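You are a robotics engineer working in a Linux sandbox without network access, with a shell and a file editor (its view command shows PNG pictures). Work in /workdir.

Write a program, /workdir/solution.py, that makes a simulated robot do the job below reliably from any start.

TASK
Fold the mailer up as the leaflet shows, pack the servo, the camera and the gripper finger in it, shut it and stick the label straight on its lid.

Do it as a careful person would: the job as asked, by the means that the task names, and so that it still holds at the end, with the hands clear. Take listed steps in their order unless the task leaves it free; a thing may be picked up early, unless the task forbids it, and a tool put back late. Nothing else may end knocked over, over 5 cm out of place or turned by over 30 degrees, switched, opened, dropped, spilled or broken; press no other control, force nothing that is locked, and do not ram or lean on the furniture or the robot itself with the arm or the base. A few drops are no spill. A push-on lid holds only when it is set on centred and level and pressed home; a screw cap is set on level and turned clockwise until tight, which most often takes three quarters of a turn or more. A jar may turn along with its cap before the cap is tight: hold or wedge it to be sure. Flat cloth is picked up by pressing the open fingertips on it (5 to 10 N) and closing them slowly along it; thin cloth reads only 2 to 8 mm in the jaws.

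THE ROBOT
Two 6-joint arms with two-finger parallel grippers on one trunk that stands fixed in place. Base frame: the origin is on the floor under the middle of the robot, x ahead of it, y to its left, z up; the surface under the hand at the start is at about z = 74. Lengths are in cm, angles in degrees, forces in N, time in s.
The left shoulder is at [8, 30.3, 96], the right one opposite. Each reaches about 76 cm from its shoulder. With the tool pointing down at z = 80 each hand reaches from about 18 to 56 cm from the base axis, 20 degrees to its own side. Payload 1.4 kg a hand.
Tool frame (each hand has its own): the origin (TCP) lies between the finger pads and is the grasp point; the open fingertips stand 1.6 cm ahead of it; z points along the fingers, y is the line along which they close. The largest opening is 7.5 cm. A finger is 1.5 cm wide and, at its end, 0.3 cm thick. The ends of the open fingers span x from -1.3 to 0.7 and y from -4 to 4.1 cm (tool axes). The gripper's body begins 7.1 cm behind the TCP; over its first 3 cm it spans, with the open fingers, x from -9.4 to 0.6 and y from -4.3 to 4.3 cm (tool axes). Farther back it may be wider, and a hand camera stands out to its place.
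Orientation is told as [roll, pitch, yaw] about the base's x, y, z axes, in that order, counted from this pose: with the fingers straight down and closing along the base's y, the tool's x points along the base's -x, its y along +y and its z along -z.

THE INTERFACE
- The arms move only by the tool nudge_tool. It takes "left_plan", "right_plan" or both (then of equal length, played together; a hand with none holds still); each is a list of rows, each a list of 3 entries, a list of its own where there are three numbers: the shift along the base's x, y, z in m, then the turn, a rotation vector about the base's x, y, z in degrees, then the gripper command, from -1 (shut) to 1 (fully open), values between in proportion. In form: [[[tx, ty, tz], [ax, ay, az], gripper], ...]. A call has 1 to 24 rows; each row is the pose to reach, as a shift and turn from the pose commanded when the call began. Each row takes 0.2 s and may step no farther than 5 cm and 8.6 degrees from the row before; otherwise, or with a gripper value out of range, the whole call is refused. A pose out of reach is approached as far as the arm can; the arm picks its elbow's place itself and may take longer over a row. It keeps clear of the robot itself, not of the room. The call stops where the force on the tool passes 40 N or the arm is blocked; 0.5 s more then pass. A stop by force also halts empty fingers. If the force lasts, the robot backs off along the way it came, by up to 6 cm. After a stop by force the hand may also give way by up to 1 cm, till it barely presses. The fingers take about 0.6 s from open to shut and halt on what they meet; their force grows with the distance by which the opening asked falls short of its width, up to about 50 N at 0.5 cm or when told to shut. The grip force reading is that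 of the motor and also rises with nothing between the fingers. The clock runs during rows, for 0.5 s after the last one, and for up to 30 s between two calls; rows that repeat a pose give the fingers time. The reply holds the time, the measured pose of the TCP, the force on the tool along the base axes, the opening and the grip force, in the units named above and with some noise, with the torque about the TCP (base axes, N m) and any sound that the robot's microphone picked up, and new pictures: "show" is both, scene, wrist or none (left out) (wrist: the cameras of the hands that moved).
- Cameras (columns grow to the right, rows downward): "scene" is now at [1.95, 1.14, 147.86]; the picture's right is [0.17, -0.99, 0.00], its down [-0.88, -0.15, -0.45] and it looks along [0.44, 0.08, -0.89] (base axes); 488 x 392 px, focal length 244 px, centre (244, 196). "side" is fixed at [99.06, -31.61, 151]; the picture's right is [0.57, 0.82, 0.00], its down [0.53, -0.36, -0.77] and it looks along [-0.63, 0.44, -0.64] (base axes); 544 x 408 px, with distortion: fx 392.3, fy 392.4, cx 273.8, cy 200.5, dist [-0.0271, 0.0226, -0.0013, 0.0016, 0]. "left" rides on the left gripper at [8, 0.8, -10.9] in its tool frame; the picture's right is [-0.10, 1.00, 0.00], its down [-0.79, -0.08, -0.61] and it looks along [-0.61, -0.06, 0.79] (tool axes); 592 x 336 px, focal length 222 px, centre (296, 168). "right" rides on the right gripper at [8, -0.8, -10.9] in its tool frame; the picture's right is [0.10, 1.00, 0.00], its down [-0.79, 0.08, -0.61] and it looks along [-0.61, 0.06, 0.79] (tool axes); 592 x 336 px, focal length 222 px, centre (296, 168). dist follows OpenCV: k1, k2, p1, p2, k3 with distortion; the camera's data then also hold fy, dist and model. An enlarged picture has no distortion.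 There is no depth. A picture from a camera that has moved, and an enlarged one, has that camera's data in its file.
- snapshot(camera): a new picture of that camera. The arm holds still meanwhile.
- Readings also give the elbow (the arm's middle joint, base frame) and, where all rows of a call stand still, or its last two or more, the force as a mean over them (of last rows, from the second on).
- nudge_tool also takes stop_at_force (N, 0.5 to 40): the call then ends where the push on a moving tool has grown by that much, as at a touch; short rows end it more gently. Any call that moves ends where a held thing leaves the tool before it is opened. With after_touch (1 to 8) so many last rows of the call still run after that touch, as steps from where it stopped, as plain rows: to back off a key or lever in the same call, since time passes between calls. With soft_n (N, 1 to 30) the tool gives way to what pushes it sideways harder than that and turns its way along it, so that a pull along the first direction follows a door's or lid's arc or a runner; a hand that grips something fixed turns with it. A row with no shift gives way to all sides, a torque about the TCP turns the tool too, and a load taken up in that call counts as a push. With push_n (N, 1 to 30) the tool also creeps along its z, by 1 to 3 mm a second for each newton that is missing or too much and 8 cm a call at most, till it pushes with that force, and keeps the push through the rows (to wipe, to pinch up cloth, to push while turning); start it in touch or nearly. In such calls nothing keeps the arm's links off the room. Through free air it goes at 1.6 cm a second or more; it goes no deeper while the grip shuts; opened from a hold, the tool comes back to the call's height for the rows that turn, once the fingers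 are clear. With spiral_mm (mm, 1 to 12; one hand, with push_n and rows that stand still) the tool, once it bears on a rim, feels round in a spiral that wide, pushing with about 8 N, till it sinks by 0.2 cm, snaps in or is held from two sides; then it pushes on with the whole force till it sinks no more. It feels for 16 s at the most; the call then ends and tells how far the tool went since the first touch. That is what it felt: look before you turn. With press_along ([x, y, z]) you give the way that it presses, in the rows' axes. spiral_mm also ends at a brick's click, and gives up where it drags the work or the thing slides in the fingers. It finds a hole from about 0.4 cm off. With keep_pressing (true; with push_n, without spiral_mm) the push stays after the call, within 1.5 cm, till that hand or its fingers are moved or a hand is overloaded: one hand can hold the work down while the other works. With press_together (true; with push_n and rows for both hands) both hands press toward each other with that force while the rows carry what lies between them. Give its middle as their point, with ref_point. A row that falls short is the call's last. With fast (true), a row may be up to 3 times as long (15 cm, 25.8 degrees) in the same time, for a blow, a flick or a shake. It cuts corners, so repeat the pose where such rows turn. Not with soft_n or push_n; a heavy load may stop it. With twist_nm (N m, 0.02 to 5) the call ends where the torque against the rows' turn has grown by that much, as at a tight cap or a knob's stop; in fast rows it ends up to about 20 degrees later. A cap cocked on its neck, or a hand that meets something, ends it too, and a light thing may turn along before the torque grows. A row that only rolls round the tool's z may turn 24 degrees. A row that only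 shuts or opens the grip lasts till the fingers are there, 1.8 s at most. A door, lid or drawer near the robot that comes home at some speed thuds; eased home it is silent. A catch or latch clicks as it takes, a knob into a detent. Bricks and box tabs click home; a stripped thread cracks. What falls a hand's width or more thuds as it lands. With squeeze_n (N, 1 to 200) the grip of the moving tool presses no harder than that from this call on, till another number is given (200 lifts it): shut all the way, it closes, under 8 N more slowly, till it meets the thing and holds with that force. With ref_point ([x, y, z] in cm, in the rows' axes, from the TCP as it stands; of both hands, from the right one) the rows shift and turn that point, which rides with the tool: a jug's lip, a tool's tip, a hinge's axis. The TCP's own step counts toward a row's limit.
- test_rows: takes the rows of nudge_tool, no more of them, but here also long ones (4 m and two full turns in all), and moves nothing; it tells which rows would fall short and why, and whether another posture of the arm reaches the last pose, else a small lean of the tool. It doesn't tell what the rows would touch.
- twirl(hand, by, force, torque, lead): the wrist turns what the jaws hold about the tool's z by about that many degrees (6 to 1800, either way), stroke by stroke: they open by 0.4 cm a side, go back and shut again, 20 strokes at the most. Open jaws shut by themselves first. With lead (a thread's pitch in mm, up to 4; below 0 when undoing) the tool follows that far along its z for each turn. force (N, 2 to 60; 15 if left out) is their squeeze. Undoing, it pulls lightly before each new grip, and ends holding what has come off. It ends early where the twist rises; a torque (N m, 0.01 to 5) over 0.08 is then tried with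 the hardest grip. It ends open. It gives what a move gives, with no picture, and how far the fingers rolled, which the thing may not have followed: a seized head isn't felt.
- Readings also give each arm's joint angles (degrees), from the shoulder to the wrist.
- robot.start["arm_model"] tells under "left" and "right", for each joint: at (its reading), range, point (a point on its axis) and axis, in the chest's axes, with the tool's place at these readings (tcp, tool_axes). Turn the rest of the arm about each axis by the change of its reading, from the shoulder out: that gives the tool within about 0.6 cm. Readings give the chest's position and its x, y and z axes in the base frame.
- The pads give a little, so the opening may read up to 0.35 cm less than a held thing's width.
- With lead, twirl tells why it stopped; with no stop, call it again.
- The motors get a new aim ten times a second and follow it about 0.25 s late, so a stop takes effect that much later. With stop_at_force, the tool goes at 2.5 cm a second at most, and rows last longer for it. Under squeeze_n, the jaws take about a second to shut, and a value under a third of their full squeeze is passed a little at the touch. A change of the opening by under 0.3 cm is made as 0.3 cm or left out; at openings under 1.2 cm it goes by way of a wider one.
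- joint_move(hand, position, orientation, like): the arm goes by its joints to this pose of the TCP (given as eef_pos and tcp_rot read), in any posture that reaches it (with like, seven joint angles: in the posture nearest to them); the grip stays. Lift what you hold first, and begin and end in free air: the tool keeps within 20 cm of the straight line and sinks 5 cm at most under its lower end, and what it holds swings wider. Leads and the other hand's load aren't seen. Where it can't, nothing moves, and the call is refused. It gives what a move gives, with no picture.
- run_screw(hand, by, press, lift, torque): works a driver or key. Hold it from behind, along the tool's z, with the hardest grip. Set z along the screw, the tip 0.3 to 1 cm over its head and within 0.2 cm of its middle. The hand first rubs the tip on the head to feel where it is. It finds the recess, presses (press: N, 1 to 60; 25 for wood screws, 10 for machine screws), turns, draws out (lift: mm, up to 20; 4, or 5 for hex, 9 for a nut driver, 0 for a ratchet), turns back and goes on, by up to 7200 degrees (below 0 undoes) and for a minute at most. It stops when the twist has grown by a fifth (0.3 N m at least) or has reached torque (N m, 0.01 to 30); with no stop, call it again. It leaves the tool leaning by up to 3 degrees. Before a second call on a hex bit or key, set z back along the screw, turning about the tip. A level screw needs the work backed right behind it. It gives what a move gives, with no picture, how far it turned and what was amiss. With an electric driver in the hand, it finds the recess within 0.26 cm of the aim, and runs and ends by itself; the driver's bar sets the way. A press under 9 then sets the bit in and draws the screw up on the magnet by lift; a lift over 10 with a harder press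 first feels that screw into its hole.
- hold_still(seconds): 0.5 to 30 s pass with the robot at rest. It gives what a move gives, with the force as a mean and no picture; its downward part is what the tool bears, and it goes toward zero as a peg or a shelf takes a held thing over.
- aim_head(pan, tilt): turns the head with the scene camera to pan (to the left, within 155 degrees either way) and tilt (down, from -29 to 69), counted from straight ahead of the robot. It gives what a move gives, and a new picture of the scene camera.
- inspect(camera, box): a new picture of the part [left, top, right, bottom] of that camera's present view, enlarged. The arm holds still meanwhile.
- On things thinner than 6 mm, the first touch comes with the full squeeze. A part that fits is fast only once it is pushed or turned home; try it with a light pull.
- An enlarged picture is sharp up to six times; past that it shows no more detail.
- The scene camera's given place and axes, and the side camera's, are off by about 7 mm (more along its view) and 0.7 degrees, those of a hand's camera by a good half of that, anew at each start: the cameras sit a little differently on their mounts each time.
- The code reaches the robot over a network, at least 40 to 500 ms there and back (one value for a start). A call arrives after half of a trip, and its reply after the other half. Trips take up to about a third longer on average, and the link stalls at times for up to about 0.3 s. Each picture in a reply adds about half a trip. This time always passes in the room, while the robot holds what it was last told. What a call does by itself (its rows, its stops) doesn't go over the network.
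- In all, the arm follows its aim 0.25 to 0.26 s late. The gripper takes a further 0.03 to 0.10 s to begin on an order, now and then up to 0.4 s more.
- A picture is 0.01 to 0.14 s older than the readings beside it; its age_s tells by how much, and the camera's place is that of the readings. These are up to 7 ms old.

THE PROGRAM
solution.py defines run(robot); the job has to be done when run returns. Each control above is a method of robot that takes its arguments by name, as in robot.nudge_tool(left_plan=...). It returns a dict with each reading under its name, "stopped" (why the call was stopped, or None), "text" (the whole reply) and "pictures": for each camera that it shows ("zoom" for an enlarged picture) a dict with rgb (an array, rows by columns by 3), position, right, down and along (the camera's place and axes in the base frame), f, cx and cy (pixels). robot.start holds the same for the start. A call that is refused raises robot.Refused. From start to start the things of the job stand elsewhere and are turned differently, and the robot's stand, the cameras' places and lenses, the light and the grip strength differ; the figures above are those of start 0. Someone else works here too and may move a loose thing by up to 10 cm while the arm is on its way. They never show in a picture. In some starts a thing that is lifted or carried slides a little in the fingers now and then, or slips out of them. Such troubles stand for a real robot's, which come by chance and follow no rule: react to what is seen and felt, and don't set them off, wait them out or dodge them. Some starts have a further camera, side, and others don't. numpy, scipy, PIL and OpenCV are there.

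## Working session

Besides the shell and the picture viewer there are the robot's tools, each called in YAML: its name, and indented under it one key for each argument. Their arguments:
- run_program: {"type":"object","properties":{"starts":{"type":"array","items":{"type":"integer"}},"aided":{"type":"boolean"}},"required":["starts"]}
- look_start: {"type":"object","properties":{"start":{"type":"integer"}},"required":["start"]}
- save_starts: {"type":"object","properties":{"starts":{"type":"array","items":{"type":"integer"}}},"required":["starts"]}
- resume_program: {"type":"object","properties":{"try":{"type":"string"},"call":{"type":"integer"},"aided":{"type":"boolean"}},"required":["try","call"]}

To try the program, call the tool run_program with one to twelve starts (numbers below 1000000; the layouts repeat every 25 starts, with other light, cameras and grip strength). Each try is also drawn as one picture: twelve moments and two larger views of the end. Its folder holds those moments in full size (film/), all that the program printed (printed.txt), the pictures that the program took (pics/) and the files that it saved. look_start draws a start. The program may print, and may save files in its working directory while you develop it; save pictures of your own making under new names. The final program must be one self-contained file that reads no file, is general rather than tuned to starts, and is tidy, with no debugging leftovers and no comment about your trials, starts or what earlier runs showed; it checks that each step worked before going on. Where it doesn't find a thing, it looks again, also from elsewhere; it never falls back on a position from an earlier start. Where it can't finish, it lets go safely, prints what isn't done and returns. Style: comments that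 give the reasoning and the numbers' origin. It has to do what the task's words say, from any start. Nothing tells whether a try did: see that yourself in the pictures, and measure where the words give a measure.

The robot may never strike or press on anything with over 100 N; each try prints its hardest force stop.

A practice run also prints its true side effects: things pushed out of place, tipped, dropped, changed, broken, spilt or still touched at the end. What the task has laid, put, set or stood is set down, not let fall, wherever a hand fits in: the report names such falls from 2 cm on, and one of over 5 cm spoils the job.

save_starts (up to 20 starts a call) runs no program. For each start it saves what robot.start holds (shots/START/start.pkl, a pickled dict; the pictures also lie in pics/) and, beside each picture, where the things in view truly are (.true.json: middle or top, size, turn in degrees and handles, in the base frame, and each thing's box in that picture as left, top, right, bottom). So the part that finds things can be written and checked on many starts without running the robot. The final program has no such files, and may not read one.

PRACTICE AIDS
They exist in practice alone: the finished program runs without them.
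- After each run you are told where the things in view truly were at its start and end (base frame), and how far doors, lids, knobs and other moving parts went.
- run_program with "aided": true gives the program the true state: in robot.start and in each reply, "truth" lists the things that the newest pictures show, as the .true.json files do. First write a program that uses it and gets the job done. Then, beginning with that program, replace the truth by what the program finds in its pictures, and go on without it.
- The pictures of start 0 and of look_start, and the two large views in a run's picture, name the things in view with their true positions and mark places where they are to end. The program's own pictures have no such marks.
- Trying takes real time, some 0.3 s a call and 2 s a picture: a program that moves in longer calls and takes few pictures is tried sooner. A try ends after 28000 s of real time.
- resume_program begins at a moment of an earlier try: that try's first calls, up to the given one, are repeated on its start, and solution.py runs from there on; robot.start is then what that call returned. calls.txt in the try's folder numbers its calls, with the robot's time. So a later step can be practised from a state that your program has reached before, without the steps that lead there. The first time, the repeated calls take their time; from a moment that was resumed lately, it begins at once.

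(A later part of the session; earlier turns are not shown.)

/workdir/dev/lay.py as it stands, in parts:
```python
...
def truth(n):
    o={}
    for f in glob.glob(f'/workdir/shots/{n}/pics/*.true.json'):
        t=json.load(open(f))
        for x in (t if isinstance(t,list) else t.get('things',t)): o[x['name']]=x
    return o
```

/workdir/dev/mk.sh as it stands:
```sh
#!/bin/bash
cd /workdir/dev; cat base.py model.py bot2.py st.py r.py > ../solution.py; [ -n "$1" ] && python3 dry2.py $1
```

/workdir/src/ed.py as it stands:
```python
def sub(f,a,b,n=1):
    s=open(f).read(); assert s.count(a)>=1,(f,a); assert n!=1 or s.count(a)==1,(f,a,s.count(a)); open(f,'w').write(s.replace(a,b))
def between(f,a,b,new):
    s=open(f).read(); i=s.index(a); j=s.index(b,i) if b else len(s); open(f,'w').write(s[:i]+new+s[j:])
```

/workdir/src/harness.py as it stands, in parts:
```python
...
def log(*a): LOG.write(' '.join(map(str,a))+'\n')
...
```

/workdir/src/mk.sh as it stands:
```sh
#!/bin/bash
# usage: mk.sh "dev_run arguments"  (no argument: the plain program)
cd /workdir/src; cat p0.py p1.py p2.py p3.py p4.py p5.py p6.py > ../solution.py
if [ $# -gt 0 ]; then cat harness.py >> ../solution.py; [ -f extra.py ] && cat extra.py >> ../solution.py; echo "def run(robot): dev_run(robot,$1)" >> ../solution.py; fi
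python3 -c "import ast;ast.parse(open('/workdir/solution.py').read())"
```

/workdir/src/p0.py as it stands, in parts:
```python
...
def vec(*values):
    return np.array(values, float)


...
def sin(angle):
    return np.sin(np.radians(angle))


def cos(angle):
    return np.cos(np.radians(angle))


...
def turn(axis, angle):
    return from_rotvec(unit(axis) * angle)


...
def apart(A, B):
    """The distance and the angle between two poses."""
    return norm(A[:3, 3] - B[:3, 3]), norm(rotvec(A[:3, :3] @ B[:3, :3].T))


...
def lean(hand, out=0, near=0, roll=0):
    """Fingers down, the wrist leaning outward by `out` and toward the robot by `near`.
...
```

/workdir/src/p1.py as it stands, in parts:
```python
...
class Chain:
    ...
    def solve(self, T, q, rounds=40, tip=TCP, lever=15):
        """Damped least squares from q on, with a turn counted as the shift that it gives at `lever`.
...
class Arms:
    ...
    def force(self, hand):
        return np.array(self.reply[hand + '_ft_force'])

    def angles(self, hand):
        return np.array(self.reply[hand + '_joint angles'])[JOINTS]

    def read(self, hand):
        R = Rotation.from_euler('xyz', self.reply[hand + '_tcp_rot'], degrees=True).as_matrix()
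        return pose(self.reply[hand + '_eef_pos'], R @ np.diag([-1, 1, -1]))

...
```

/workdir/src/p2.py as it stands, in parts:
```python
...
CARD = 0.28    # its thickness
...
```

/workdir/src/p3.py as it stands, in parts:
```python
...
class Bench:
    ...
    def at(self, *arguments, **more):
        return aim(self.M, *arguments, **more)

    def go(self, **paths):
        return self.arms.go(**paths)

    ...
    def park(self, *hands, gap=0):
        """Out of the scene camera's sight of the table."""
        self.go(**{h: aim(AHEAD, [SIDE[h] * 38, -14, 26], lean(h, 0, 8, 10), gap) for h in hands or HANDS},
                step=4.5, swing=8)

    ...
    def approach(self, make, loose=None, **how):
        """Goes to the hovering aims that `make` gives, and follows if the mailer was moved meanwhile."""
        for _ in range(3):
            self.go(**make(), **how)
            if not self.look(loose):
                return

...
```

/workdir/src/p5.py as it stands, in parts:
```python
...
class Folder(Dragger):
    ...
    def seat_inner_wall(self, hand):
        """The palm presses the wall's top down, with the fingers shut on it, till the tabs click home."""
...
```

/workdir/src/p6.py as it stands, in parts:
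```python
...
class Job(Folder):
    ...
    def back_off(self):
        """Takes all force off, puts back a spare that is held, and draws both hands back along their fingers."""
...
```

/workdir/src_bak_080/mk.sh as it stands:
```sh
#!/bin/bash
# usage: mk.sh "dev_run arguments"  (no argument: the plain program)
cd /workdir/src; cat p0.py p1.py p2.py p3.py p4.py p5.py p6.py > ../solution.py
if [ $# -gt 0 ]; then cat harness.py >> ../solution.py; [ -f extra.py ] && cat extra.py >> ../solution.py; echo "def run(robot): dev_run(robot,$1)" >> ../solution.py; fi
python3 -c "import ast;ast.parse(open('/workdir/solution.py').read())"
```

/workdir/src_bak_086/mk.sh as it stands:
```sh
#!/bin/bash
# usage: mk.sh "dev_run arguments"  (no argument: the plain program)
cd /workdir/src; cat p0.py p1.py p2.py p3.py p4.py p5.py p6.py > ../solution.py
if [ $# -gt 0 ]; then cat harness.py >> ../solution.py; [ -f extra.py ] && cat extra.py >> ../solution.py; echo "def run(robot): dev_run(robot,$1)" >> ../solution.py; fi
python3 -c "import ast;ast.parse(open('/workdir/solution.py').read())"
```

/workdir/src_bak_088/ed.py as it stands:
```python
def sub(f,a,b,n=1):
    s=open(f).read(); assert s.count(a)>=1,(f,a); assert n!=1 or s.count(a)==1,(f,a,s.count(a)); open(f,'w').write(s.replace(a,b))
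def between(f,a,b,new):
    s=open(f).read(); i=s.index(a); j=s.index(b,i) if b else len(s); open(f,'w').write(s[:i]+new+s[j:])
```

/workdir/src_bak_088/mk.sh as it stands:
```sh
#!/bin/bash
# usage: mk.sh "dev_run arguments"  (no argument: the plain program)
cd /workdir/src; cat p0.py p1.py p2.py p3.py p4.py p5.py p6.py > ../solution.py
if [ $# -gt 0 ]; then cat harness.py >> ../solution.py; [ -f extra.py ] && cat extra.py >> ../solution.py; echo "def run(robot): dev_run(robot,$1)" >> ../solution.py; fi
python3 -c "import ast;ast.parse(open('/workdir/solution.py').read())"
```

```bash
cd /workdir/src; sed -n 1,135p p2.py; ls /workdir /workdir/*.md 2>/dev/null
```

```text
# ---------------------------------------------------------------- the mailer's shape

CARD = 0.28    # its thickness


def box(u0, u1, v0, v1):
    return [(u0, v0), (u1, v0), (u1, v1), (u0, v1)]


def cut_panels():
    """name: (parent, a point on the crease, the crease's axis, outline), measured on the blank."""
    def mirrored(half):
        return half + [(-u, v) for u, v in half[::-1]]

    panels = {
        'floor': (None, None, None, box(-9.83, 9.83, -6.15, 6.15)),
        'front': ('floor', (0, -6.15), (-1, 0),
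                  mirrored([(9.49, -6.15), (9.49, -12.97), (1.1, -12.97), (0.78, -12.2), (0.1, -11.87)])),
        'back': ('floor', (0, 6.15), (1, 0), box(-9.49, 9.49, 6.15, 12.95)),
        'lid': ('back', (0, 12.95), (1, 0), box(-8.72, 8.72, 12.95, 24.89)),
        'flap': ('lid', (0, 24.89), (1, 0),
                 mirrored([(8.22, 24.89), (8.22, 28.8), (7.92, 29.93), (7.1, 30.75), (6, 31.05)]))}
    ear = [(9.49, 6.45), (14.9, 6.45), (15.28, 6.85), (15.28, 11.17), (12.75, 12.52), (9.49, 12.78)]
    wing = [(8.72, 13.2), (10, 13.45), (11.3, 14.15), (12.4, 15.05), (13.6, 16.6), (14.6, 18.2),
            (14.6, 22.15), (8.72, 24.2)]
    inner = [(17.31, 5.9), (24, 5.55), (24, 4.4), (24.25, 4.2), (24.25, 2.2), (24, 2)]
    for hand, s in SIDE.items():
        for name, parent, crease, outline in (
                ('front ear', 'front', 9.49, [(u, -v) for u, v in ear]),
                ('back ear', 'back', 9.49, ear),
                ('wing', 'lid', 8.72, wing),
                ('wall', 'floor', 9.83, box(9.83, 16.64, -6.28, 6.28)),
                ('rim', f'{hand} wall', 16.64, box(16.64, 17.31, -5.9, 5.9)),
                ('inner', f'{hand} rim', 17.31, inner + [(u, -v) for u, v in inner[::-1]])):
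            panels[f'{hand} {name}'] = parent, (s * crease, 0), (0, -s), [(s * u, v) for u, v in outline]
    return panels


PANELS = cut_panels()
OUTLINES = [np.array(panel[3], float) for panel in PANELS.values()]


def folded(M, folds):
    """The frames of all panels, for a floor at M and creases bent by `folds`."""
    frames = {}
    for name, (parent, point, axis, _) in PANELS.items():
        frames[name] = M if parent is None else frames[parent]
        if folds.get(name):
            frames[name] = frames[name] @ about(vec(*point, CARD / 2), vec(*axis, 0), folds[name])
    return np.array(list(frames.values()))


def along_edges(outlines, spacing=0.6):
    """Points along the outlines' longer edges: the outline's number, the point, the edge's way."""
    found = []
    for i, outline in enumerate(outlines):
        for a, b in zip(outline, np.roll(outline, -1, 0)):
            length = norm(b - a)
            if length > 0.9:
                found += [(i, *(a + s * unit(b - a)), 0, *unit(b - a), 0)
                          for s in np.linspace(0.3, length - 0.3, int(length / spacing))]
    found = np.array(found)
    return found[:, 0].astype(int), found[:, 1:4], found[:, 4:]


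EDGE_PANEL, EDGE_POINT, EDGE_WAY = along_edges(OUTLINES)


def carried(frames, panel, points):
    return np.einsum('nij,nj->ni', frames[panel, :3, :3], points) + frames[panel, :3, 3]


def raised(outline, z):
    return np.c_[outline, np.full(len(outline), z)]


def paint(image, corners, value=1):
    """Fills a polygon whose corners are given in pixels from the picture's corner."""
    cv2.fillPoly(image, [np.round(np.clip(corners - 0.5, -4000, 4000) * 16).astype(np.int32)], value, shift=4)


# ---------------------------------------------------------------- pictures

class View:
    """A picture, with colours evened out by the green table top, and its camera's pose."""

    def __init__(self, picture):
        self.given = pose(picture['position'], np.c_[picture['right'], picture['down'], picture['along']])
        self.T, self.f, self.centre = self.given, picture['f'], vec(picture['cx'], picture['cy'])
        rgb = cv2.GaussianBlur(picture['rgb'].astype(np.float32), (0, 0), 0.7) + 4
        red, blue = rgb[..., 0] / rgb[..., 1], rgb[..., 2] / rgb[..., 1]
        top = (red < 0.92) & (red > 0.72) & (blue < 0.97) & (blue > 0.76) & (rgb[..., 1] > 50)
        # In neutral light the top has 0.83 of its green in red and 0.86 in blue; card 1.2 and 0.75.
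        known = top.mean() > 0.02
        self.red = red * (0.83 / np.median(red[top]) if known else 1)
        self.blue = blue * (0.86 / np.median(blue[top]) if known else 1)
        self.light = rgb[..., 1] / (np.median(rgb[..., 1][top]) if known else 130)

    def project(self, points, T=None):
        seen = apply(inv(self.T if T is None else T), points)
        return seen[..., :2] / np.maximum(seen[..., 2:], 1) * self.f + self.centre

    def on_level(self, pixels, z):
        """Where the rays through these pixels meet the level z."""
        rays = np.insert((pixels - self.centre) / self.f, 2, 1, axis=-1) @ self.T[:3, :3].T
        return self.T[:3, 3] + rays * (z - self.T[2, 3]) / np.minimum(rays[..., 2:], -0.05)

    def sample(self, image, pixels, order=1):
        return map_coordinates(image, [pixels[..., 1] - 0.5, pixels[..., 0] - 0.5], order=order, cval=np.nan)

    def colours(self, pixels=None):
        """Masks by colour; bounds lie midway between the colours, grey being (1, 1)."""
        red, blue, light = (c if pixels is None else self.sample(c, pixels)
                            for c in (self.red, self.blue, self.light))
        grey = (red > 0.92) & (red < 1.12) & (blue > 0.9)
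        return {'seen': ~np.isnan(red),
                'table': (red < 0.92) & (red > 0.7) & (blue < 0.96) & (light > 0.4),
                'card': (red > 1.1) & (red < 1.55) & (blue < 0.88) & (blue > 0.55) & (light > 0.15),
                'yellow': (red > 1) & (red < 1.45) & (blue < 0.55) & (light > 0.5),
                'orange': (red > 1.55) & (light > 0.25),
                'silver': grey & (light > 0.6),
                'white': grey & (light > 1.05),
                'dark': light < 0.55}

    def from_above(self, chart):
        return self.colours(self.project(chart.points()))

    def silhouette(self, frames):
        shape = np.zeros(self.red.shape, np.uint8)
        for T, outline in zip(frames, OUTLINES):
            for z in (0, CARD):
                paint(shape, self.project(apply(T, raised(outline, z))))
        return shape.astype(np.float32)

/workdir:
dev
pics
runs
shots
solution.py
src
src_bak_080
src_bak_086
src_bak_088
start0
```

View /workdir/runs/095_start166/z_b.png

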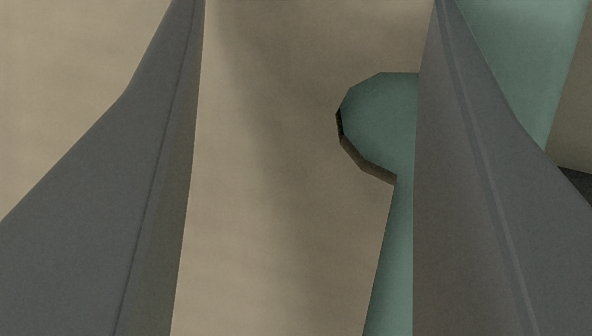

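```bash
cd /workdir/src; cat > extra.py <<'EOF'
def seat_right(job): job.seat_inner_wall('right')
def seat_left(job): job.seat_inner_wall('left')
def front(self):
    P=self.arms.robot
    def variant(near,H,o0,o1,y0,y1,top=0,hu=3.5,hout=32,u=2.6,down=3):
      try:
        def holder(z=CARD, push=0): return self.holder('left', hu, 3, z, push, out=hout)
        def edge(reach, z, push=(0, 0), out=o0, yaw=y0, gap=3):
            R = turn(Z,yaw) @ turn(V,out) @ lean('right', 0, near, 90)
            return self.at([u, -reach, z+0.65*abs(sin(out))], R, gap, [0, *push], vec(0, -np.sign(R[1, 1]) * gap / 2, 1.6))
        def against(ws, **how):
            self.against('right', [edge(*w) for w in ws], holder(push=15), 0.6, **how)
            log('      F',P.truth['mailer front wall']['now'])
        log('#### variant',near,H,o0,o1,y0,y1)
        self.approach(lambda: dict(left=self.holder('left', 4, 3, 10), right=edge(13.5, 12)), {'front': (0, 90)})
        self.go(left=holder(1.5), right=[edge(14.2, z) for z in (8, 1.2)])
        self.go(left=[holder(push=2), holder(push=15)], step=0.5, ramp=3)
        against([(14.1,1.2),(14.1,0,(0,-down)),(13.1,0,(2,-down)),(12.8,0,(H,-down))], step=0.5, ramp=1.5)
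        against([(12.8,0,(H,-down),(o0+o1)/2)], swing=4)
        against([(12.8,0,(H,-down),o1)], swing=4)
        against([(12.7,0,(H,-down),o1,y1)], swing=4)
        against([(12.7,0,(H,-1),o1,y1)], swing=4)
        if top:
          for a in range(6,top+1,6):
            bend=5*min(1,a/20)
            against([(6.15+6.6*cos(a), 6.8*sin(a), (H*cos(a)+bend*sin(a), bend*cos(a)-0.5*H*sin(a)), o1, y1)], step=0.5)
        against([(13.2, 1.4+top/15, (2, 0),o1,y1), (14.4, 1.4+top/15,(0,0),o1,y1)], step=1, ramp=3)
        self.go(left=holder(), ramp=5)
      except Failed as e:
        log('FAILED',e); self.back_off()
    variant(16,9,0,22,-10,12)
    variant(16,7,0,30,-10,12)
    variant(16,9,5,30,-10,12,down=1.5)
    variant(16,9,0,26,-10,12,top=36)
EOF
./mk.sh "resume=[('088_start166',(4,0),'front',5)],tries=1"
```

```text
(no output)
```

resume_program:
  try: "088_start166"
  call: 98
  aided: true

```text
start 166: the program ran to its end; ended at 268 s after 53 calls; force stops 0; side effects: none; picture: runs/101_start166/film.png
truly, at the start (base frame, cm): mailer middle [47.6, -10.9, 74.1], turned -113.0 degrees; servo middle [41.4, 41.0, 74.9], turned 12.0 degrees; mailer inside top [48.0, -11.1, 74.3], turned -113.0 degrees; camera middle [39.4, 15.8, 74.9], turned 131.0 degrees; gripper finger middle [53.7, 34.1, 74.9], turned -50.0 degrees; label middle [56.3, -36.9, 81.5], turned -120.0 degrees; mailer right inner wall middle [39.7, -30.0, 74.1], turned to 0.0 degrees (shut 90.0, open 0.0); mailer right wall top middle [41.1, -26.6, 74.1], turned to 0.0 degrees (shut 90.0, open 0.0); mailer left front ear middle [43.6, 4.0, 74.1], turned to -0.0 degrees (shut 90.0, open 0.0); mailer right outer wall middle [42.5, -23.1, 74.1], turned to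 0.0 degrees (shut 90.0, open 0.0); mailer right front ear middle [34.2, -18.6, 74.1], turned to -0.0 degrees (shut 90.0, open 0.0); mailer right back ear middle [51.6, -25.8, 74.1], turned to 0.0 degrees (shut 90.0, open 0.0); mailer front wall middle [38.8, -7.3, 74.1], turned to 0.0 degrees (shut 90.0, open 0.0); label feeder middle [60.0, -39.0, 77.7], turned -120.0 degrees; mailer left wall top middle [54.1, 4.8, 74.1], turned to 0.0 degrees (shut 90.0, open 0.0); mailer left inner wall middle [55.6, 8.2, 74.1], turned to 0.0 degrees (shut 90.0, open 0.0)
truly, at the end (base frame, cm): mailer middle [47.2, 1.4, 74.1], turned -85.0 degrees; servo middle [41.4, 41.0, 74.9], turned 12.0 degrees; mailer inside top [47.6, 1.5, 74.3], turned -85.0 degrees; camera middle [35.5, 33.7, 74.9], turned -150.0 degrees; gripper finger middle [53.7, 34.1, 74.9], turned -50.0 degrees; label middle [56.3, -36.9, 81.5], turned -120.0 degrees; mailer left inner wall middle [45.3, 21.3, 76.2], turned to 36.7 degrees (shut 90.0, open 0.0); mailer left front ear middle [36.7, 12.7, 74.2], turned to 0.2 degrees (shut 90.0, open 0.0); mailer left wall top middle [45.6, 18.3, 74.2], turned to 0.9 degrees (shut 90.0, open 0.0); mailer right inner wall middle [49.1, -17.9, 76.9], turned to 49.3 degrees (shut 90.0, open 0.0); mailer right front ear middle [39.0, -11.7, 74.2], turned to 0.2 degrees (shut 90.0, open 0.0); mailer left outer wall middle [46.0, 14.6, 74.2], turned to 0.1 degrees (shut 90.0, open 0.0); label feeder middle [60.0, -39.0, 77.7], turned -120.0 degrees; mailer right wall top middle [48.9, -15.5, 74.3], turned to 0.8 degrees (shut 90.0, open 0.0)
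truly, parts that move: mailer right inner wall turns from 90 (shut) to 0 (open) degrees: 0 at the start, 0 to 50.5 on the way, 49.3 at the end; mailer right wall top turns from 90 (shut) to 0 (open) degrees: 0 at the start, 0 to 1.3 on the way, 0.8 at the end; mailer left front ear turns from 90 (shut) to 0 (open) degrees: -0 at the start, -0 to 0.2 on the way, 0.2 at the end; mailer right outer wall turns from 90 (shut) to 0 (open) degrees: 0 at the start, 0 to 1.5 on the way, 0.9 at the end; mailer right front ear turns from 90 (shut) to 0 (open) degrees: -0 at the start, -0 to 0.2 on the way, 0.2 at the end; mailer right back ear turns from 90 (shut) to 0 (open) degrees: 0 at the start, 0 to 0 on the way, 0 at the end; mailer front wall turns from 90 (shut) to 0 (open) degrees: 0 at the start, -0.1 to 6.2 on the way, 0.1 at the end; mailer left wall top turns from 90 (shut) to 0 (open) degrees: 0 at the start, 0 to 1.2 on the way, 0.9 at the end
```

```bash
cd /workdir/runs; grep -vE "g3.01  $|g00  $|LOOK" 101_start166/log.txt | cut -c1-200 | sed -z 's/\n      F/ ==> F/g'
```

```text
RESUME ('088_start166', (4, 0), 'front', 5) 0.09999999999999432
=== special 20:46:46
#### variant 16 9 0 22 -10 12
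99   l[-3.8,2.9,10.1] e[0.2,-0.1,0.1] F[-1,-3,0] g00 r[2.7,-13.5,12.0] e[0.1,0,0] F[1,-1,0] g3.01  MAI(46.0,1.9,0.2,-91) SER(41.4,41.0,0.9,12) CAM(35.5,33.7,0.9,-150) GRI(53.7,34.1,0.9,-50) LAB(56.3,-
103   l[-3.7,2.2,0] e[-0.2,-0.8,-0.3] F[-1,4,16] g00 r[2.9,-12.3,0.4] e[0.3,0.5,0.4] F[2,-9,4] g3.07   ==> F 0.0
104   l[-3.6,2.2,0] e[-0.1,-0.8,-0.3] F[0,5,16] g00 r[3.0,-12.3,0.5] e[0.4,0.5,0.4] F[-1,-8,2] g3.07   ==> F 1.9
105   l[-3.6,2.2,0] e[-0.1,-0.8,-0.3] F[0,4,16] g00 r[3.0,-12.3,0.6] e[0.4,0.5,0.3] F[0,-7,4] g3.06  F=4  ==> F 4.0
106   l[-3.6,2.2,0] e[-0.1,-0.8,-0.3] F[0,4,16] g00 r[3.0,-12.2,0.5] e[0.4,0.5,0.3] F[0,-10,3] g3.07   ==> F 3.7
107   l[-3.6,2.2,0] e[-0.1,-0.8,-0.3] F[1,5,16] g00 r[2.9,-12.2,0.6] e[0.3,0.5,0.3] F[1,-9,2] g3.07   ==> F 3.7
108   l[-3.8,2.6,0] e[-0.3,-0.4,-0.2] F[-1,0,16] g00 r[2.6,-14.4,1.6] e[0,0,0] F[-1,1,-1] g3.01  F=0  ==> F 0.4
#### variant 16 7 0 30 -10 12
114   l[-3.8,2.5,0] e[-0.3,-0.5,-0.3] F[-1,4,16] g00 r[2.8,-12.4,0.4] e[0.2,0.4,0.4] F[2,-9,5] g3.06   ==> F 0.3
115   l[-3.8,2.5,0] e[-0.3,-0.5,-0.3] F[-1,4,16] g00 r[2.9,-12.4,0.5] e[0.3,0.4,0.3] F[-1,-6,4] g3.06   ==> F 2.9
116   l[-3.8,2.5,0] e[-0.3,-0.5,-0.3] F[-1,3,15] g00 r[3.0,-12.4,0.6] e[0.4,0.4,0.3] F[0,-6,4] g3.06  F=5  ==> F 5.2
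117   l[-3.8,2.5,0] e[-0.3,-0.5,-0.3] F[1,3,14] g00 r[2.9,-12.5,0.5] e[0.3,0.2,0.2] F[2,-9,5] g3.06  F=1  ==> F 1.1
118   l[-3.8,2.5,0] e[-0.3,-0.5,-0.3] F[-2,3,15] g00 r[2.9,-12.4,0.5] e[0.3,0.3,0.2] F[3,-8,3] g3.06   ==> F 1.1 ==> F 0.8
#### variant 16 9 5 30 -10 12
125   l[-3.7,2.2,-0.1] e[-0.2,-0.8,-0.3] F[0,6,16] g00 r[2.8,-12.3,0.5] e[0.2,0.5,0.4] F[2,-10,4] g3.07   ==> F 0.5
126   l[-3.7,2.2,-0.1] e[-0.2,-0.8,-0.3] F[0,6,16] g00 r[2.8,-12.3,0.6] e[0.2,0.5,0.4] F[-2,-7,1] g3.07   ==> F 2.8
127   l[-3.7,2.3,0] e[-0.2,-0.7,-0.3] F[1,5,14] g00 r[2.4,-12.1,0.8] e[-0.2,0.7,0.4] F[-2,-7,1] g3.07  MAI(46.3,1.7,0.1,-89)  ==> F -0.0
128   l[-3.7,2.4,0] e[-0.2,-0.6,-0.3] F[0,5,15] g00 r[2.9,-11.9,0.6] e[0.3,0.8,0.2] F[3,-10,3] g3.07   ==> F 0.0
129   l[-3.7,2.4,-0.1] e[-0.2,-0.6,-0.3] F[0,3,15] g00 r[2.9,-11.9,0.6] e[0.3,0.8,0.3] F[2,-9,2] g3.07  MAI(46.7,1.7,0.1,-88)  ==> F 0.0 ==> F 1.0
#### variant 16 9 0 26 -10 12
136   l[-3.9,2.3,-0.1] e[-0.4,-0.7,-0.4] F[0,7,16] g00 r[2.5,-12.4,0.4] e[-0.1,0.4,0.4] F[2,-10,5] g3.07   ==> F 0.7
137   l[-3.8,2.3,-0.1] e[-0.3,-0.7,-0.3] F[-1,6,16] g00 r[2.6,-12.3,0.5] e[0,0.5,0.4] F[-2,-8,4] g3.07   ==> F 3.0
138   l[-3.8,2.3,-0.1] e[-0.3,-0.7,-0.3] F[-1,4,16] g00 r[2.7,-12.4,0.6] e[0.1,0.4,0.3] F[-1,-8,4] g3.07  F=5  ==> F 5.3
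139   l[-3.8,2.4,0] e[-0.3,-0.6,-0.3] F[0,5,15] g00 r[2.8,-12.1,0.5] e[0.2,0.6,0.2] F[1,-11,4] g3.07   ==> F 5.3
140   l[-3.8,2.5,0] e[-0.3,-0.5,-0.3] F[-1,4,14] g00 r[2.9,-12.0,0.6] e[0.3,0.7,0.3] F[3,-10,1] g3.07  MAI(47.0,1.5,0.1,-86)  ==> F 5.3
141   l[-3.8,2.5,0] e[-0.3,-0.5,-0.3] F[0,5,15] g00 r[3.0,-11.8,0.8] e[0.4,0.9,-0.2] F[1,-8,-2] g3.07   ==> F 6.2
144   l[-3.6,3.1,0.7] e[0,0,0] F[-1,-1,0] g00 r[3.0,-10.8,1.6] e[0,0,0] F[-1,0,0] g3.01  MAI(47.2,1.4,0.2,-84) F=-0 stopped in row 2 (right hand): the arm was blocked (hand on something outside); the 
FAILED a move ended early: stopped in row 2 (right hand): the arm was blocked (hand on something outside); the commanded pose is now the measured one
145   l[-3.3,3.2,1.0] e[0.3,0.1,0.3] F[0,-1,1] g1.18  
146   r[3.0,-10.7,1.7] e[0,0,0.1] F[0,-1,0] g4.19  
147   l[-6.2,2.6,4.8] e[0.1,-0.3,0] F[1,0,0] g1.20  
148   l[-6.3,2.7,10.8] e[0.1,-0.3,-0.1] F[0,1,-1] g1.20  
149   r[5.4,-11.7,5.9] e[0.1,0.1,-0.1] F[-1,0,0] g4.19  
150   r[5.5,-12.0,11.9] e[0.3,-0.2,-0.1] F[0,-1,-1] g4.19  
151   l[-37.6,-19.4,26.0] e[-0.3,0.1,0] F[1,3,1] g00 r[38.7,-23.0,26.0] e[0.1,-0.3,0] F[0,0,-1] g00  Ri=49 
=== end 20:49:01
```

```bash
cd /workdir/src; cat >> extra.py <<'EOF'
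def blocked(self):
    P=self.arms.robot
    def series(name,make,pushes,hand='right',hold=0):
        log('####',name)
        try:
            self.go(**{hand:make(8,0)}); self.go(**{hand:make(1,0)})
            for f in pushes:
                self.arms.go(**{hand:make(0.28,f)},step=0.5,ramp=3,hold=hold)
                q=self.arms.model[hand].solve(self.arms.sent[hand],self.arms.angles(hand))[0]
                log('  push',f,'lag',q-self.arms.angles(hand),'err',vec(*apart(self.arms.sent[hand],self.arms.read(hand))),'F',self.arms.force(hand))
        except Failed as e: log('FAILED',e)
        self.go(**{hand:make(0.28,0)},ramp=5); self.go(**{hand:make(8,0)})
    global MOST_LAG
    MOST_LAG=30
    series('wrist',lambda z,f:self.at([14,-4,z],lean('right',45,0,90),0,[0,0,-f]),[8,11,12,13,14,15,16,17,18,19,20,22,24,26])
    series('shoulder',lambda z,f:self.at([0,4,z],lean('right',5,10,0),0,[0,0,-f]),[12,16,18,20,21,22,23,24,25,26,27,28,30,32])
    series('wrist5',lambda z,f:self.at([4,-4,z],lean('right',-20,40,0),0,[0,0,-f]),[8,11,12,13,14,15,16,17,18,19,20,22,24,26])
EOF
./mk.sh "resume=[('088_start166',(4,0),'blocked',5)],tries=1"
```

```text
(no output)
```

resume_program:
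  try: "088_start166"
  call: 98
  aided: true

```text
start 166: the program ran to its end; ended at 209 s after 23 calls; force stops 0; side effects: none; picture: runs/102_start166/film.png
truly, at the start (base frame, cm): mailer middle [47.6, -10.9, 74.1], turned -113.0 degrees; servo middle [41.4, 41.0, 74.9], turned 12.0 degrees; mailer inside top [48.0, -11.1, 74.3], turned -113.0 degrees; camera middle [39.4, 15.8, 74.9], turned 131.0 degrees; gripper finger middle [53.7, 34.1, 74.9], turned -50.0 degrees; label middle [56.3, -36.9, 81.5], turned -120.0 degrees; mailer right inner wall middle [39.7, -30.0, 74.1], turned to 0.0 degrees (shut 90.0, open 0.0); mailer right wall top middle [41.1, -26.6, 74.1], turned to 0.0 degrees (shut 90.0, open 0.0); mailer left front ear middle [43.6, 4.0, 74.1], turned to -0.0 degrees (shut 90.0, open 0.0); mailer right outer wall middle [42.5, -23.1, 74.1], turned to 0.0 degrees (shut 90.0, open 0.0); mailer right front ear middle [34.2, -18.6, 74.1], turned to -0.0 degrees (shut 90.0, open 0.0); mailer right back ear middle [51.6, -25.8, 74.1], turned to 0.0 degrees (shut 90.0, open 0.0); mailer front wall middle [38.8, -7.3, 74.1], turned to 0.0 degrees (shut 90.0, open 0.0); label feeder middle [60.0, -39.0, 77.7], turned -120.0 degrees; mailer left wall top middle [54.1, 4.8, 74.1], turned to 0.0 degrees (shut 90.0, open 0.0); mailer left inner wall middle [55.6, 8.2, 74.1], turned to 0.0 degrees (shut 90.0, open 0.0)
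truly, at the end (base frame, cm): mailer middle [46.0, 1.9, 74.2], turned -91.0 degrees; servo middle [41.4, 41.0, 74.9], turned 12.0 degrees; mailer inside top [46.4, 1.9, 74.3], turned -91.0 degrees; camera middle [35.5, 33.7, 74.9], turned -150.0 degrees; gripper finger middle [53.7, 34.1, 74.9], turned -50.0 degrees; label middle [56.3, -36.9, 81.5], turned -120.0 degrees; mailer back wall middle [55.6, 1.8, 74.2], turned to -0.0 degrees (shut 90.0, open 0.0); mailer front wall middle [36.5, 2.0, 74.2], turned to 0.1 degrees (shut 90.0, open 0.0); mailer left outer wall middle [46.2, 15.1, 74.2], turned to 0.5 degrees (shut 90.0, open 0.0); mailer right outer wall middle [45.9, -11.4, 74.1], turned to -0.0 degrees (shut 90.0, open 0.0); mailer right back ear middle [55.3, -10.5, 74.2], turned to 0.1 degrees (shut 90.0, open 0.0); mailer left back ear middle [55.6, 14.0, 74.2], turned to 0.2 degrees (shut 90.0, open 0.0); mailer left front ear middle [36.7, 14.2, 74.2], turned to 0.0 degrees (shut 90.0, open 0.0); mailer left wall top middle [46.2, 18.9, 74.2], turned to 1.2 degrees (shut 90.0, open 0.0); mailer lid middle [65.0, 1.7, 74.1], turned to 0.0 degrees (shut 90.0, open 0.0); mailer right wall top middle [45.8, -15.1, 74.2], turned to 1.2 degrees (shut 90.0, open 0.0)
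truly, parts that move: mailer right inner wall turns from 90 (shut) to 0 (open) degrees: 0 at the start, 0 to 50.5 on the way, 50.4 at the end; mailer right wall top turns from 90 (shut) to 0 (open) degrees: 0 at the start, 0 to 1.3 on the way, 1.2 at the end; mailer left front ear turns from 90 (shut) to 0 (open) degrees: -0 at the start, -0 to -0 on the way, 0 at the end; mailer right outer wall turns from 90 (shut) to 0 (open) degrees: 0 at the start, -0.1 to 1.5 on the way, -0 at the end; mailer right front ear turns from 90 (shut) to 0 (open) degrees: -0 at the start, -0 to -0 on the way, 0 at the end; mailer right back ear turns from 90 (shut) to 0 (open) degrees: 0 at the start, 0 to 0.1 on the way, 0.1 at the end; mailer front wall turns from 90 (shut) to 0 (open) degrees: 0 at the start, 0 to 0.1 on the way, 0.1 at the end; mailer left wall top turns from 90 (shut) to 0 (open) degrees: 0 at the start, 0 to 1.2 on the way, 1.2 at the end
```

```bash
cd /workdir/runs; grep -E "push|####|FAILED|Error" 102_start166/log.txt | cut -c1-200
```

```text
#### wrist
  push 8 lag [ 0.   3.3  1.2  1.   3.4 -0.5] err [3.9 6.3] F [-2.7 -2.2 13.6]
  push 11 lag [ 0.1  4.   1.6  1.7  5.  -0.4] err [5.1 8.6] F [-2.2 -2.4 16. ]
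  push 12 lag [ 0.3  4.   2.   1.6  5.9 -0.4] err [5.5 9.4] F [-1.6 -0.9 15.8]
  push 13 lag [ 0.4  4.1  2.2  1.6  6.6 -0.1] err [ 5.8 10.2] F [-1.8 -1.9 16. ]
  push 14 lag [ 0.3  4.4  2.2  2.1  7.1 -0.2] err [ 6.2 11.1] F [-0.9 -2.4 19. ]
  push 15 lag [ 0.3  4.6  2.4  2.3  7.6 -0.1] err [ 6.6 11.9] F [-0.3 -2.6 18. ]
  push 16 lag [ 0.3  4.7  2.5  2.5  8.1 -0.1] err [ 7.  12.6] F [-1.  -2.7 18.6]
  push 17 lag [ 0.3  5.   2.8  2.5  8.6 -0. ] err [ 7.3 13.4] F [ 0.9 -1.  19.5]
  push 18 lag [ 0.3  5.3  2.7  3.1  9.2 -0.2] err [ 7.7 14.2] F [-0.3 -0.8 19.8]
  push 19 lag [ 0.3  5.3  3.1  2.8  9.6 -0.2] err [ 8.  14.7] F [-0.5 -0.4 21. ]
  push 20 lag [ 0.3  5.5  3.3  3.  10.1 -0.1] err [ 8.4 15.5] F [-0.1 -1.5 21.8]
  push 22 lag [ 0.4  6.   3.1  3.7 11.2 -0.1] err [ 8.9 16.9] F [-1.  -0.6 24.5]
  push 24 lag [ 0.3  6.6  3.1  4.5 12.2 -0.3] err [ 9.7 18.5] F [-0.1 -1.1 24.6]
  push 26 lag [ 0.3  7.   3.3  4.9 13.2 -0.1] err [10.4 20.1] F [-0.8 -0.5 26.5]
#### shoulder
FAILED a move ended early: out of reach
```

```bash
cd /workdir/src; python3 - <<'EOF'
from ed import sub
s=open('extra.py').read()
i=s.index("    series('wrist',")
s=s[:i]+"""    series('wrist',lambda z,f:self.at([14,-4,z],lean('right',45,0,90),0,[0,0,-f]),[8,16,18,20,21,22,23,24,25,26,27,28,30],hold=4)
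    self.park('right')
    series('holder',lambda z,f:self.holder('left',-0.3,3,z,f,out=38),[12,16,17,18,19,20,21,22,23,24,25,26,27,28,30,32],hand='left',hold=4)
    series('upright',lambda z,f:self.holder('left',8,3,z,f,out=5),[12,16,18,20,21,22,23,24,25,26,27,28,30,32],hand='left',hold=4)
"""
open('extra.py','w').write(s)
EOF
./mk.sh "resume=[('088_start166',(4,0),'blocked',5)],tries=1"
```

```text
(no output)
```

resume_program:
  try: "088_start166"
  call: 98
  aided: true

```text
start 166: the program ran to its end; ended at 279 s after 56 calls; force stops 0; side effects: none; picture: runs/103_start166/film.png
truly, at the start (base frame, cm): mailer middle [47.6, -10.9, 74.1], turned -113.0 degrees; servo middle [41.4, 41.0, 74.9], turned 12.0 degrees; mailer inside top [48.0, -11.1, 74.3], turned -113.0 degrees; camera middle [39.4, 15.8, 74.9], turned 131.0 degrees; gripper finger middle [53.7, 34.1, 74.9], turned -50.0 degrees; label middle [56.3, -36.9, 81.5], turned -120.0 degrees; mailer right inner wall middle [39.7, -30.0, 74.1], turned to 0.0 degrees (shut 90.0, open 0.0); mailer right wall top middle [41.1, -26.6, 74.1], turned to 0.0 degrees (shut 90.0, open 0.0); mailer left front ear middle [43.6, 4.0, 74.1], turned to -0.0 degrees (shut 90.0, open 0.0); mailer right outer wall middle [42.5, -23.1, 74.1], turned to 0.0 degrees (shut 90.0, open 0.0); mailer right front ear middle [34.2, -18.6, 74.1], turned to -0.0 degrees (shut 90.0, open 0.0); mailer right back ear middle [51.6, -25.8, 74.1], turned to 0.0 degrees (shut 90.0, open 0.0); mailer front wall middle [38.8, -7.3, 74.1], turned to 0.0 degrees (shut 90.0, open 0.0); label feeder middle [60.0, -39.0, 77.7], turned -120.0 degrees; mailer left wall top middle [54.1, 4.8, 74.1], turned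 to 0.0 degrees (shut 90.0, open 0.0); mailer left inner wall middle [55.6, 8.2, 74.1], turned to 0.0 degrees (shut 90.0, open 0.0)
truly, at the end (base frame, cm): mailer middle [46.1, 1.9, 74.1], turned -91.0 degrees; servo middle [41.4, 41.0, 74.9], turned 12.0 degrees; mailer inside top [46.5, 1.9, 74.3], turned -91.0 degrees; camera middle [35.5, 33.7, 74.9], turned -150.0 degrees; gripper finger middle [53.7, 34.1, 74.9], turned -50.0 degrees; label middle [56.3, -36.9, 81.5], turned -120.0 degrees; mailer left outer wall middle [46.2, 15.2, 74.2], turned to 0.3 degrees (shut 90.0, open 0.0); mailer left back ear middle [55.6, 14.1, 74.2], turned to 0.2 degrees (shut 90.0, open 0.0); mailer left wall top middle [46.2, 18.9, 74.2], turned to 1.1 degrees (shut 90.0, open 0.0); mailer back wall middle [55.6, 1.8, 74.2], turned to 0.0 degrees (shut 90.0, open 0.0); mailer left inner wall middle [46.3, 21.9, 76.3], turned to 37.3 degrees (shut 90.0, open 0.0); mailer left front ear middle [36.8, 14.3, 74.2], turned to 0.0 degrees (shut 90.0, open 0.0); mailer front wall middle [36.5, 2.0, 74.2], turned to 0.0 degrees (shut 90.0, open 0.0); mailer left lid wing middle [65.2, 13.0, 74.2], turned to 0.0 degrees (shut 90.0, open 0.0); mailer lid middle [65.0, 1.7, 74.2], turned to -0.0 degrees (shut 90.0, open 0.0); mailer right back ear middle [55.4, -10.4, 74.2], turned to 0.1 degrees (shut 90.0, open 0.0)
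truly, parts that move: mailer right inner wall turns from 90 (shut) to 0 (open) degrees: 0 at the start, 0 to 50.5 on the way, 50.4 at the end; mailer right wall top turns from 90 (shut) to 0 (open) degrees: 0 at the start, 0 to 1.3 on the way, 1.3 at the end; mailer left front ear turns from 90 (shut) to 0 (open) degrees: -0 at the start, -0 to -0 on the way, 0 at the end; mailer right outer wall turns from 90 (shut) to 0 (open) degrees: 0 at the start, -0.1 to 1.5 on the way, 0.3 at the end; mailer right front ear turns from 90 (shut) to 0 (open) degrees: -0 at the start, -0 to -0 on the way, 0 at the end; mailer right back ear turns from 90 (shut) to 0 (open) degrees: 0 at the start, 0 to 0.1 on the way, 0.1 at the end; mailer front wall turns from 90 (shut) to 0 (open) degrees: 0 at the start, 0 to 0.1 on the way, 0 at the end; mailer left wall top turns from 90 (shut) to 0 (open) degrees: 0 at the start, 0 to 1.2 on the way, 1.1 at the end
```

```bash
cd /workdir/runs; grep -E "push|####|FAILED|Error" 103_start166/log.txt | cut -c1-200
```

```text
#### wrist
  push 8 lag [ 0.1  3.3  1.1  1.   3.5 -0.4] err [3.9 6.3] F [-1.6 -2.  12.1]
  push 16 lag [ 0.2  5.   2.6  2.3  7.6 -0.3] err [ 7.  12.2] F [-0.6 -1.9 18.6]
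  push 18 lag [ 0.2  5.4  2.7  3.   8.7 -0.3] err [ 7.7 14. ] F [-1.  -1.6 20.4]
  push 20 lag [ 0.3  5.8  3.1  3.   9.8 -0.1] err [ 8.4 15.4] F [-1.2 -0.8 22.1]
  push 21 lag [ 0.2  6.   3.   3.4 10.3 -0.4] err [ 8.7 15.9] F [-0.6 -1.2 23.2]
  push 22 lag [ 0.2  6.2  3.4  3.4 10.9 -0.3] err [ 9.1 16.7] F [-0.7 -0.7 24.1]
  push 23 lag [ 0.2  6.4  3.5  3.5 11.4 -0.3] err [ 9.4 17.3] F [-0.9 -1.1 25.4]
  push 24 lag [ 0.2  6.7  3.3  4.1 11.8 -0.4] err [ 9.7 18.1] F [-0.9 -0.3 25. ]
  push 25 lag [ 0.3  6.8  3.6  4.  12.4 -0.2] err [10.1 18.8] F [-1.  -0.6 25.5]
  push 26 lag [ 0.2  6.8  3.9  4.  12.9 -0.3] err [10.4 19.4] F [-0.4 -1.7 25.7]
  push 27 lag [ 0.2  7.   4.   4.3 13.5 -0.3] err [10.7 20.1] F [ 0.  -1.1 28.2]
  push 28 lag [ 0.2  7.1  4.   4.6 13.9 -0.2] err [11.  20.9] F [ 0.6 -0.5 27.6]
  push 30 lag [ 0.1  7.5  4.1  5.4 14.9 -0.3] err [11.6 22.4] F [ 0.9 -0.9 28. ]
#### holder
  push 12 lag [ 0.2  4.9  2.   0.6  6.8 -1.6] err [6.9 9.6] F [-0.9  2.5 14.1]
  push 16 lag [ 0.2  6.   2.7  1.3  9.2 -2.1] err [ 8.9 13. ] F [-0.9  1.5 16.1]
  push 17 lag [ 0.2  6.1  3.   1.4  9.9 -2.2] err [ 9.3 13.8] F [-1.   1.3 18.3]
  push 18 lag [ 0.2  6.3  3.3  1.3 10.5 -2.4] err [ 9.8 14.6] F [ 0.   1.9 19.3]
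  push 19 lag [ 0.2  6.7  3.2  1.8 11.2 -2.6] err [10.3 15.5] F [ 0.3  1.1 19.1]
  push 20 lag [ 0.2  6.9  3.5  1.8 11.9 -2.7] err [10.8 16.4] F [-0.5  1.6 20. ]
  push 21 lag [ 0.2  7.1  3.7  2.1 12.6 -2.9] err [11.2 17.2] F [ 0.5  1.4 21. ]
  push 22 lag [ 0.2  7.5  3.4  2.4 13.2 -3.1] err [11.6 18. ] F [ 1.3  1.1 22.4]
  push 23 lag [ 0.2  7.9  3.3  3.1 13.9 -3.3] err [12.2 19.1] F [-0.1 -0.1 22.9]
  push 24 lag [ 0.2  8.2  3.8  2.9 14.5 -3.4] err [12.7 19.8] F [-0.6  0.2 22.8]
  push 25 lag [ 0.2  8.3  4.1  2.8 15.  -3.6] err [13.1 20.5] F [ 0.6  0.1 24.3]
  push 26 lag [ 0.2  8.6  4.1  2.9 15.7 -3.7] err [13.4 21.2] F [ 0.3  0.3 24.7]
  push 27 lag [ 0.2  8.9  4.3  3.2 16.3 -3.9] err [13.9 22.1] F [ 1.3  1.4 26.6]
  push 28 lag [ 0.2  9.1  4.4  3.4 17.  -4. ] err [14.4 23. ] F [ 1.7 -0.4 27.6]
  push 30 lag [ 0.2  9.3  5.2  3.1 18.3 -4.4] err [15.1 24.3] F [ 1.   0.2 27.8]
  push 32 lag [ 0.2  9.6  5.4  3.4 19.5 -4.7] err [15.8 25.8] F [ 0.8  0.2 29.3]
#### upright
  push 12 lag [ 0.1  4.7  1.2 -0.9  1.4 -0.1] err [4.7 5.1] F [-1.3  1.  13.3]
  push 16 lag [ 0.   5.5  2.4 -1.7  2.  -0.3] err [6.  6.5] F [-1.1  1.4 16.6]
  push 18 lag [ 0.   5.9  2.9 -1.8  2.2 -0.3] err [6.7 7.2] F [-0.5  1.3 17.8]
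  push 20 lag [ 0.   6.3  3.4 -2.2  2.5 -0.3] err [7.4 8. ] F [-0.1  1.2 19.5]
  push 21 lag [ 0.   6.7  3.3 -2.   2.6 -0.4] err [7.7 8.5] F [ 1.9  0.2 21.2]
  push 22 lag [ 0.1  7.1  3.4 -2.   2.7 -0.4] err [7.9 8.9] F [-0.6 -0.3 21.6]
  push 23 lag [ 0.1  7.3  3.3 -1.8  2.8 -0.4] err [8.2 9.4] F [-0.1 -0.7 22.4]
  push 24 lag [ 0.1  7.4  4.  -2.2  3.  -0.3] err [8.6 9.5] F [ 0.6  0.9 22. ]
  push 25 lag [ 0.1  7.6  4.  -2.3  3.1 -0.4] err [8.8 9.9] F [ 1.1  0.2 23.9]
  push 26 lag [ 0.   7.9  4.1 -2.3  3.3 -0.5] err [ 9.1 10.3] F [ 1.   0.6 25.3]
  push 27 lag [ 0.   8.3  4.  -2.2  3.4 -0.5] err [ 9.3 10.7] F [ 1.1 -0.8 24.7]
  push 28 lag [ 0.1  8.6  3.9 -2.1  3.5 -0.5] err [ 9.6 11. ] F [ 0.7 -0.2 26.5]
  push 30 lag [ 0.2  9.1  4.2 -2.1  3.8 -0.5] err [10.2 11.9] F [ 1.1 -0.2 27.5]
  push 32 lag [ 0.2  9.4  4.8 -2.4  4.1 -0.5] err [10.7 12.4] F [-0.7  0.2 29.2]
```

```bash
cd /workdir/src; python3 - <<'EOF'
s=open('extra.py').read()
i=s.index("def blocked(")
s=s[:i]+"""def blocked(self):
    P=self.arms.robot
    def series(name,make,pushes,hand='right',hold=0,ramp=3):
        log('####',name)
        try:
            self.go(**{hand:make(8,0)}); self.go(**{hand:make(1,0)})
            for f in pushes:
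                self.arms.go(**{hand:make(0.28,f)},step=0.5,ramp=ramp,hold=hold)
                q=self.arms.model[hand].solve(self.arms.sent[hand],self.arms.angles(hand))[0]
                log('  push',f,'lag',q-self.arms.angles(hand),'err',vec(*apart(self.arms.sent[hand],self.arms.read(hand))),'F',self.arms.force(hand),'q',q)
        except Failed as e: log('FAILED',e,P.text)
        self.go(**{hand:make(0.28,0)},ramp=5); self.go(**{hand:make(8,0)})
    global MOST_LAG
    MOST_LAG=30
    series('joint 4',lambda z,f:self.at([14,2,z],lean('right',0,45,90),0,[0,0,-f]),[8,12,14,16,17,18,19,20,21,22,23,24,26,28],hold=3)
    series('slow ramp',lambda z,f:self.at([14,-4,z],lean('right',45,0,90),0,[0,0,-f]),[1,24],ramp=1.05)
    series('fast ramp',lambda z,f:self.at([14,-4,z],lean('right',45,0,90),0,[0,0,-f]),[1,24],ramp=4,hold=6)
    self.park('right')
    series('holder',lambda z,f:self.holder('left',-0.3,3,z,f,out=38),[1,20],hand='left',ramp=1)
    series('holder',lambda z,f:self.holder('left',-0.3,3,z,f,out=38),[10,20,24,28,32,34,36,38],hand='left',ramp=3,hold=2)
"""
open('extra.py','w').write(s)
EOF
./mk.sh "resume=[('088_start166',(4,0),'blocked',5)],tries=1"
```

```text
(no output)
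```

resume_program:
  try: "088_start166"
  call: 98
  aided: true

```text
start 166: the program ran to its end; ended at 263 s after 50 calls; force stops 0; side effects: none; picture: runs/104_start166/film.png
truly, at the start (base frame, cm): mailer middle [47.6, -10.9, 74.1], turned -113.0 degrees; servo middle [41.4, 41.0, 74.9], turned 12.0 degrees; mailer inside top [48.0, -11.1, 74.3], turned -113.0 degrees; camera middle [39.4, 15.8, 74.9], turned 131.0 degrees; gripper finger middle [53.7, 34.1, 74.9], turned -50.0 degrees; label middle [56.3, -36.9, 81.5], turned -120.0 degrees; mailer right inner wall middle [39.7, -30.0, 74.1], turned to 0.0 degrees (shut 90.0, open 0.0); mailer right wall top middle [41.1, -26.6, 74.1], turned to 0.0 degrees (shut 90.0, open 0.0); mailer left front ear middle [43.6, 4.0, 74.1], turned to -0.0 degrees (shut 90.0, open 0.0); mailer right outer wall middle [42.5, -23.1, 74.1], turned to 0.0 degrees (shut 90.0, open 0.0); mailer right front ear middle [34.2, -18.6, 74.1], turned to -0.0 degrees (shut 90.0, open 0.0); mailer right back ear middle [51.6, -25.8, 74.1], turned to 0.0 degrees (shut 90.0, open 0.0); mailer front wall middle [38.8, -7.3, 74.1], turned to 0.0 degrees (shut 90.0, open 0.0); label feeder middle [60.0, -39.0, 77.7], turned -120.0 degrees; mailer left wall top middle [54.1, 4.8, 74.1], turned to 0.0 degrees (shut 90.0, open 0.0); mailer left inner wall middle [55.6, 8.2, 74.1], turned to 0.0 degrees (shut 90.0, open 0.0)
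truly, at the end (base frame, cm): mailer middle [41.2, 1.8, 74.1], turned -84.0 degrees; servo middle [41.4, 41.0, 74.9], turned 12.0 degrees; mailer inside top [41.6, 1.9, 74.3], turned -84.0 degrees; camera middle [35.5, 33.7, 74.9], turned -150.0 degrees; gripper finger middle [53.7, 34.1, 74.9], turned -50.0 degrees; label middle [56.3, -36.9, 81.5], turned -120.0 degrees; mailer back wall middle [50.7, 2.8, 74.1], turned to -0.0 degrees (shut 90.0, open 0.0); mailer lid middle [60.0, 3.8, 74.2], turned to 0.0 degrees (shut 90.0, open 0.0); mailer right back ear middle [51.8, -9.4, 74.2], turned to 1.0 degrees (shut 90.0, open 0.0); mailer left back ear middle [49.3, 15.0, 74.2], turned to 0.1 degrees (shut 90.0, open 0.0); mailer right outer wall middle [42.5, -11.4, 74.2], turned to 0.0 degrees (shut 90.0, open 0.0); mailer left outer wall middle [39.8, 15.0, 74.2], turned to 0.2 degrees (shut 90.0, open 0.0); mailer right lid wing middle [61.2, -7.4, 74.2], turned to 0.9 degrees (shut 90.0, open 0.0); mailer left lid wing middle [58.9, 14.9, 74.2], turned to 0.3 degrees (shut 90.0, open 0.0); mailer front wall middle [31.7, 0.9, 74.2], turned to 0.1 degrees (shut 90.0, open 0.0); mailer right wall top middle [42.9, -15.1, 74.2], turned to 0.7 degrees (shut 90.0, open 0.0)
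truly, parts that move: mailer right inner wall turns from 90 (shut) to 0 (open) degrees: 0 at the start, 0 to 50.5 on the way, 49 at the end; mailer right wall top turns from 90 (shut) to 0 (open) degrees: 0 at the start, 0 to 1.4 on the way, 0.7 at the end; mailer left front ear turns from 90 (shut) to 0 (open) degrees: -0 at the start, -0 to 0.2 on the way, 0.2 at the end; mailer right outer wall turns from 90 (shut) to 0 (open) degrees: 0 at the start, -8 to 1.5 on the way, 0 at the end; mailer right front ear turns from 90 (shut) to 0 (open) degrees: -0 at the start, -0 to 0.9 on the way, 0.9 at the end; mailer right back ear turns from 90 (shut) to 0 (open) degrees: 0 at the start, 0 to 1 on the way, 1 at the end; mailer front wall turns from 90 (shut) to 0 (open) degrees: 0 at the start, -0.3 to 0.1 on the way, 0.1 at the end; mailer left wall top turns from 90 (shut) to 0 (open) degrees: 0 at the start, -0.8 to 1.2 on the way, -0.8 at the end
```

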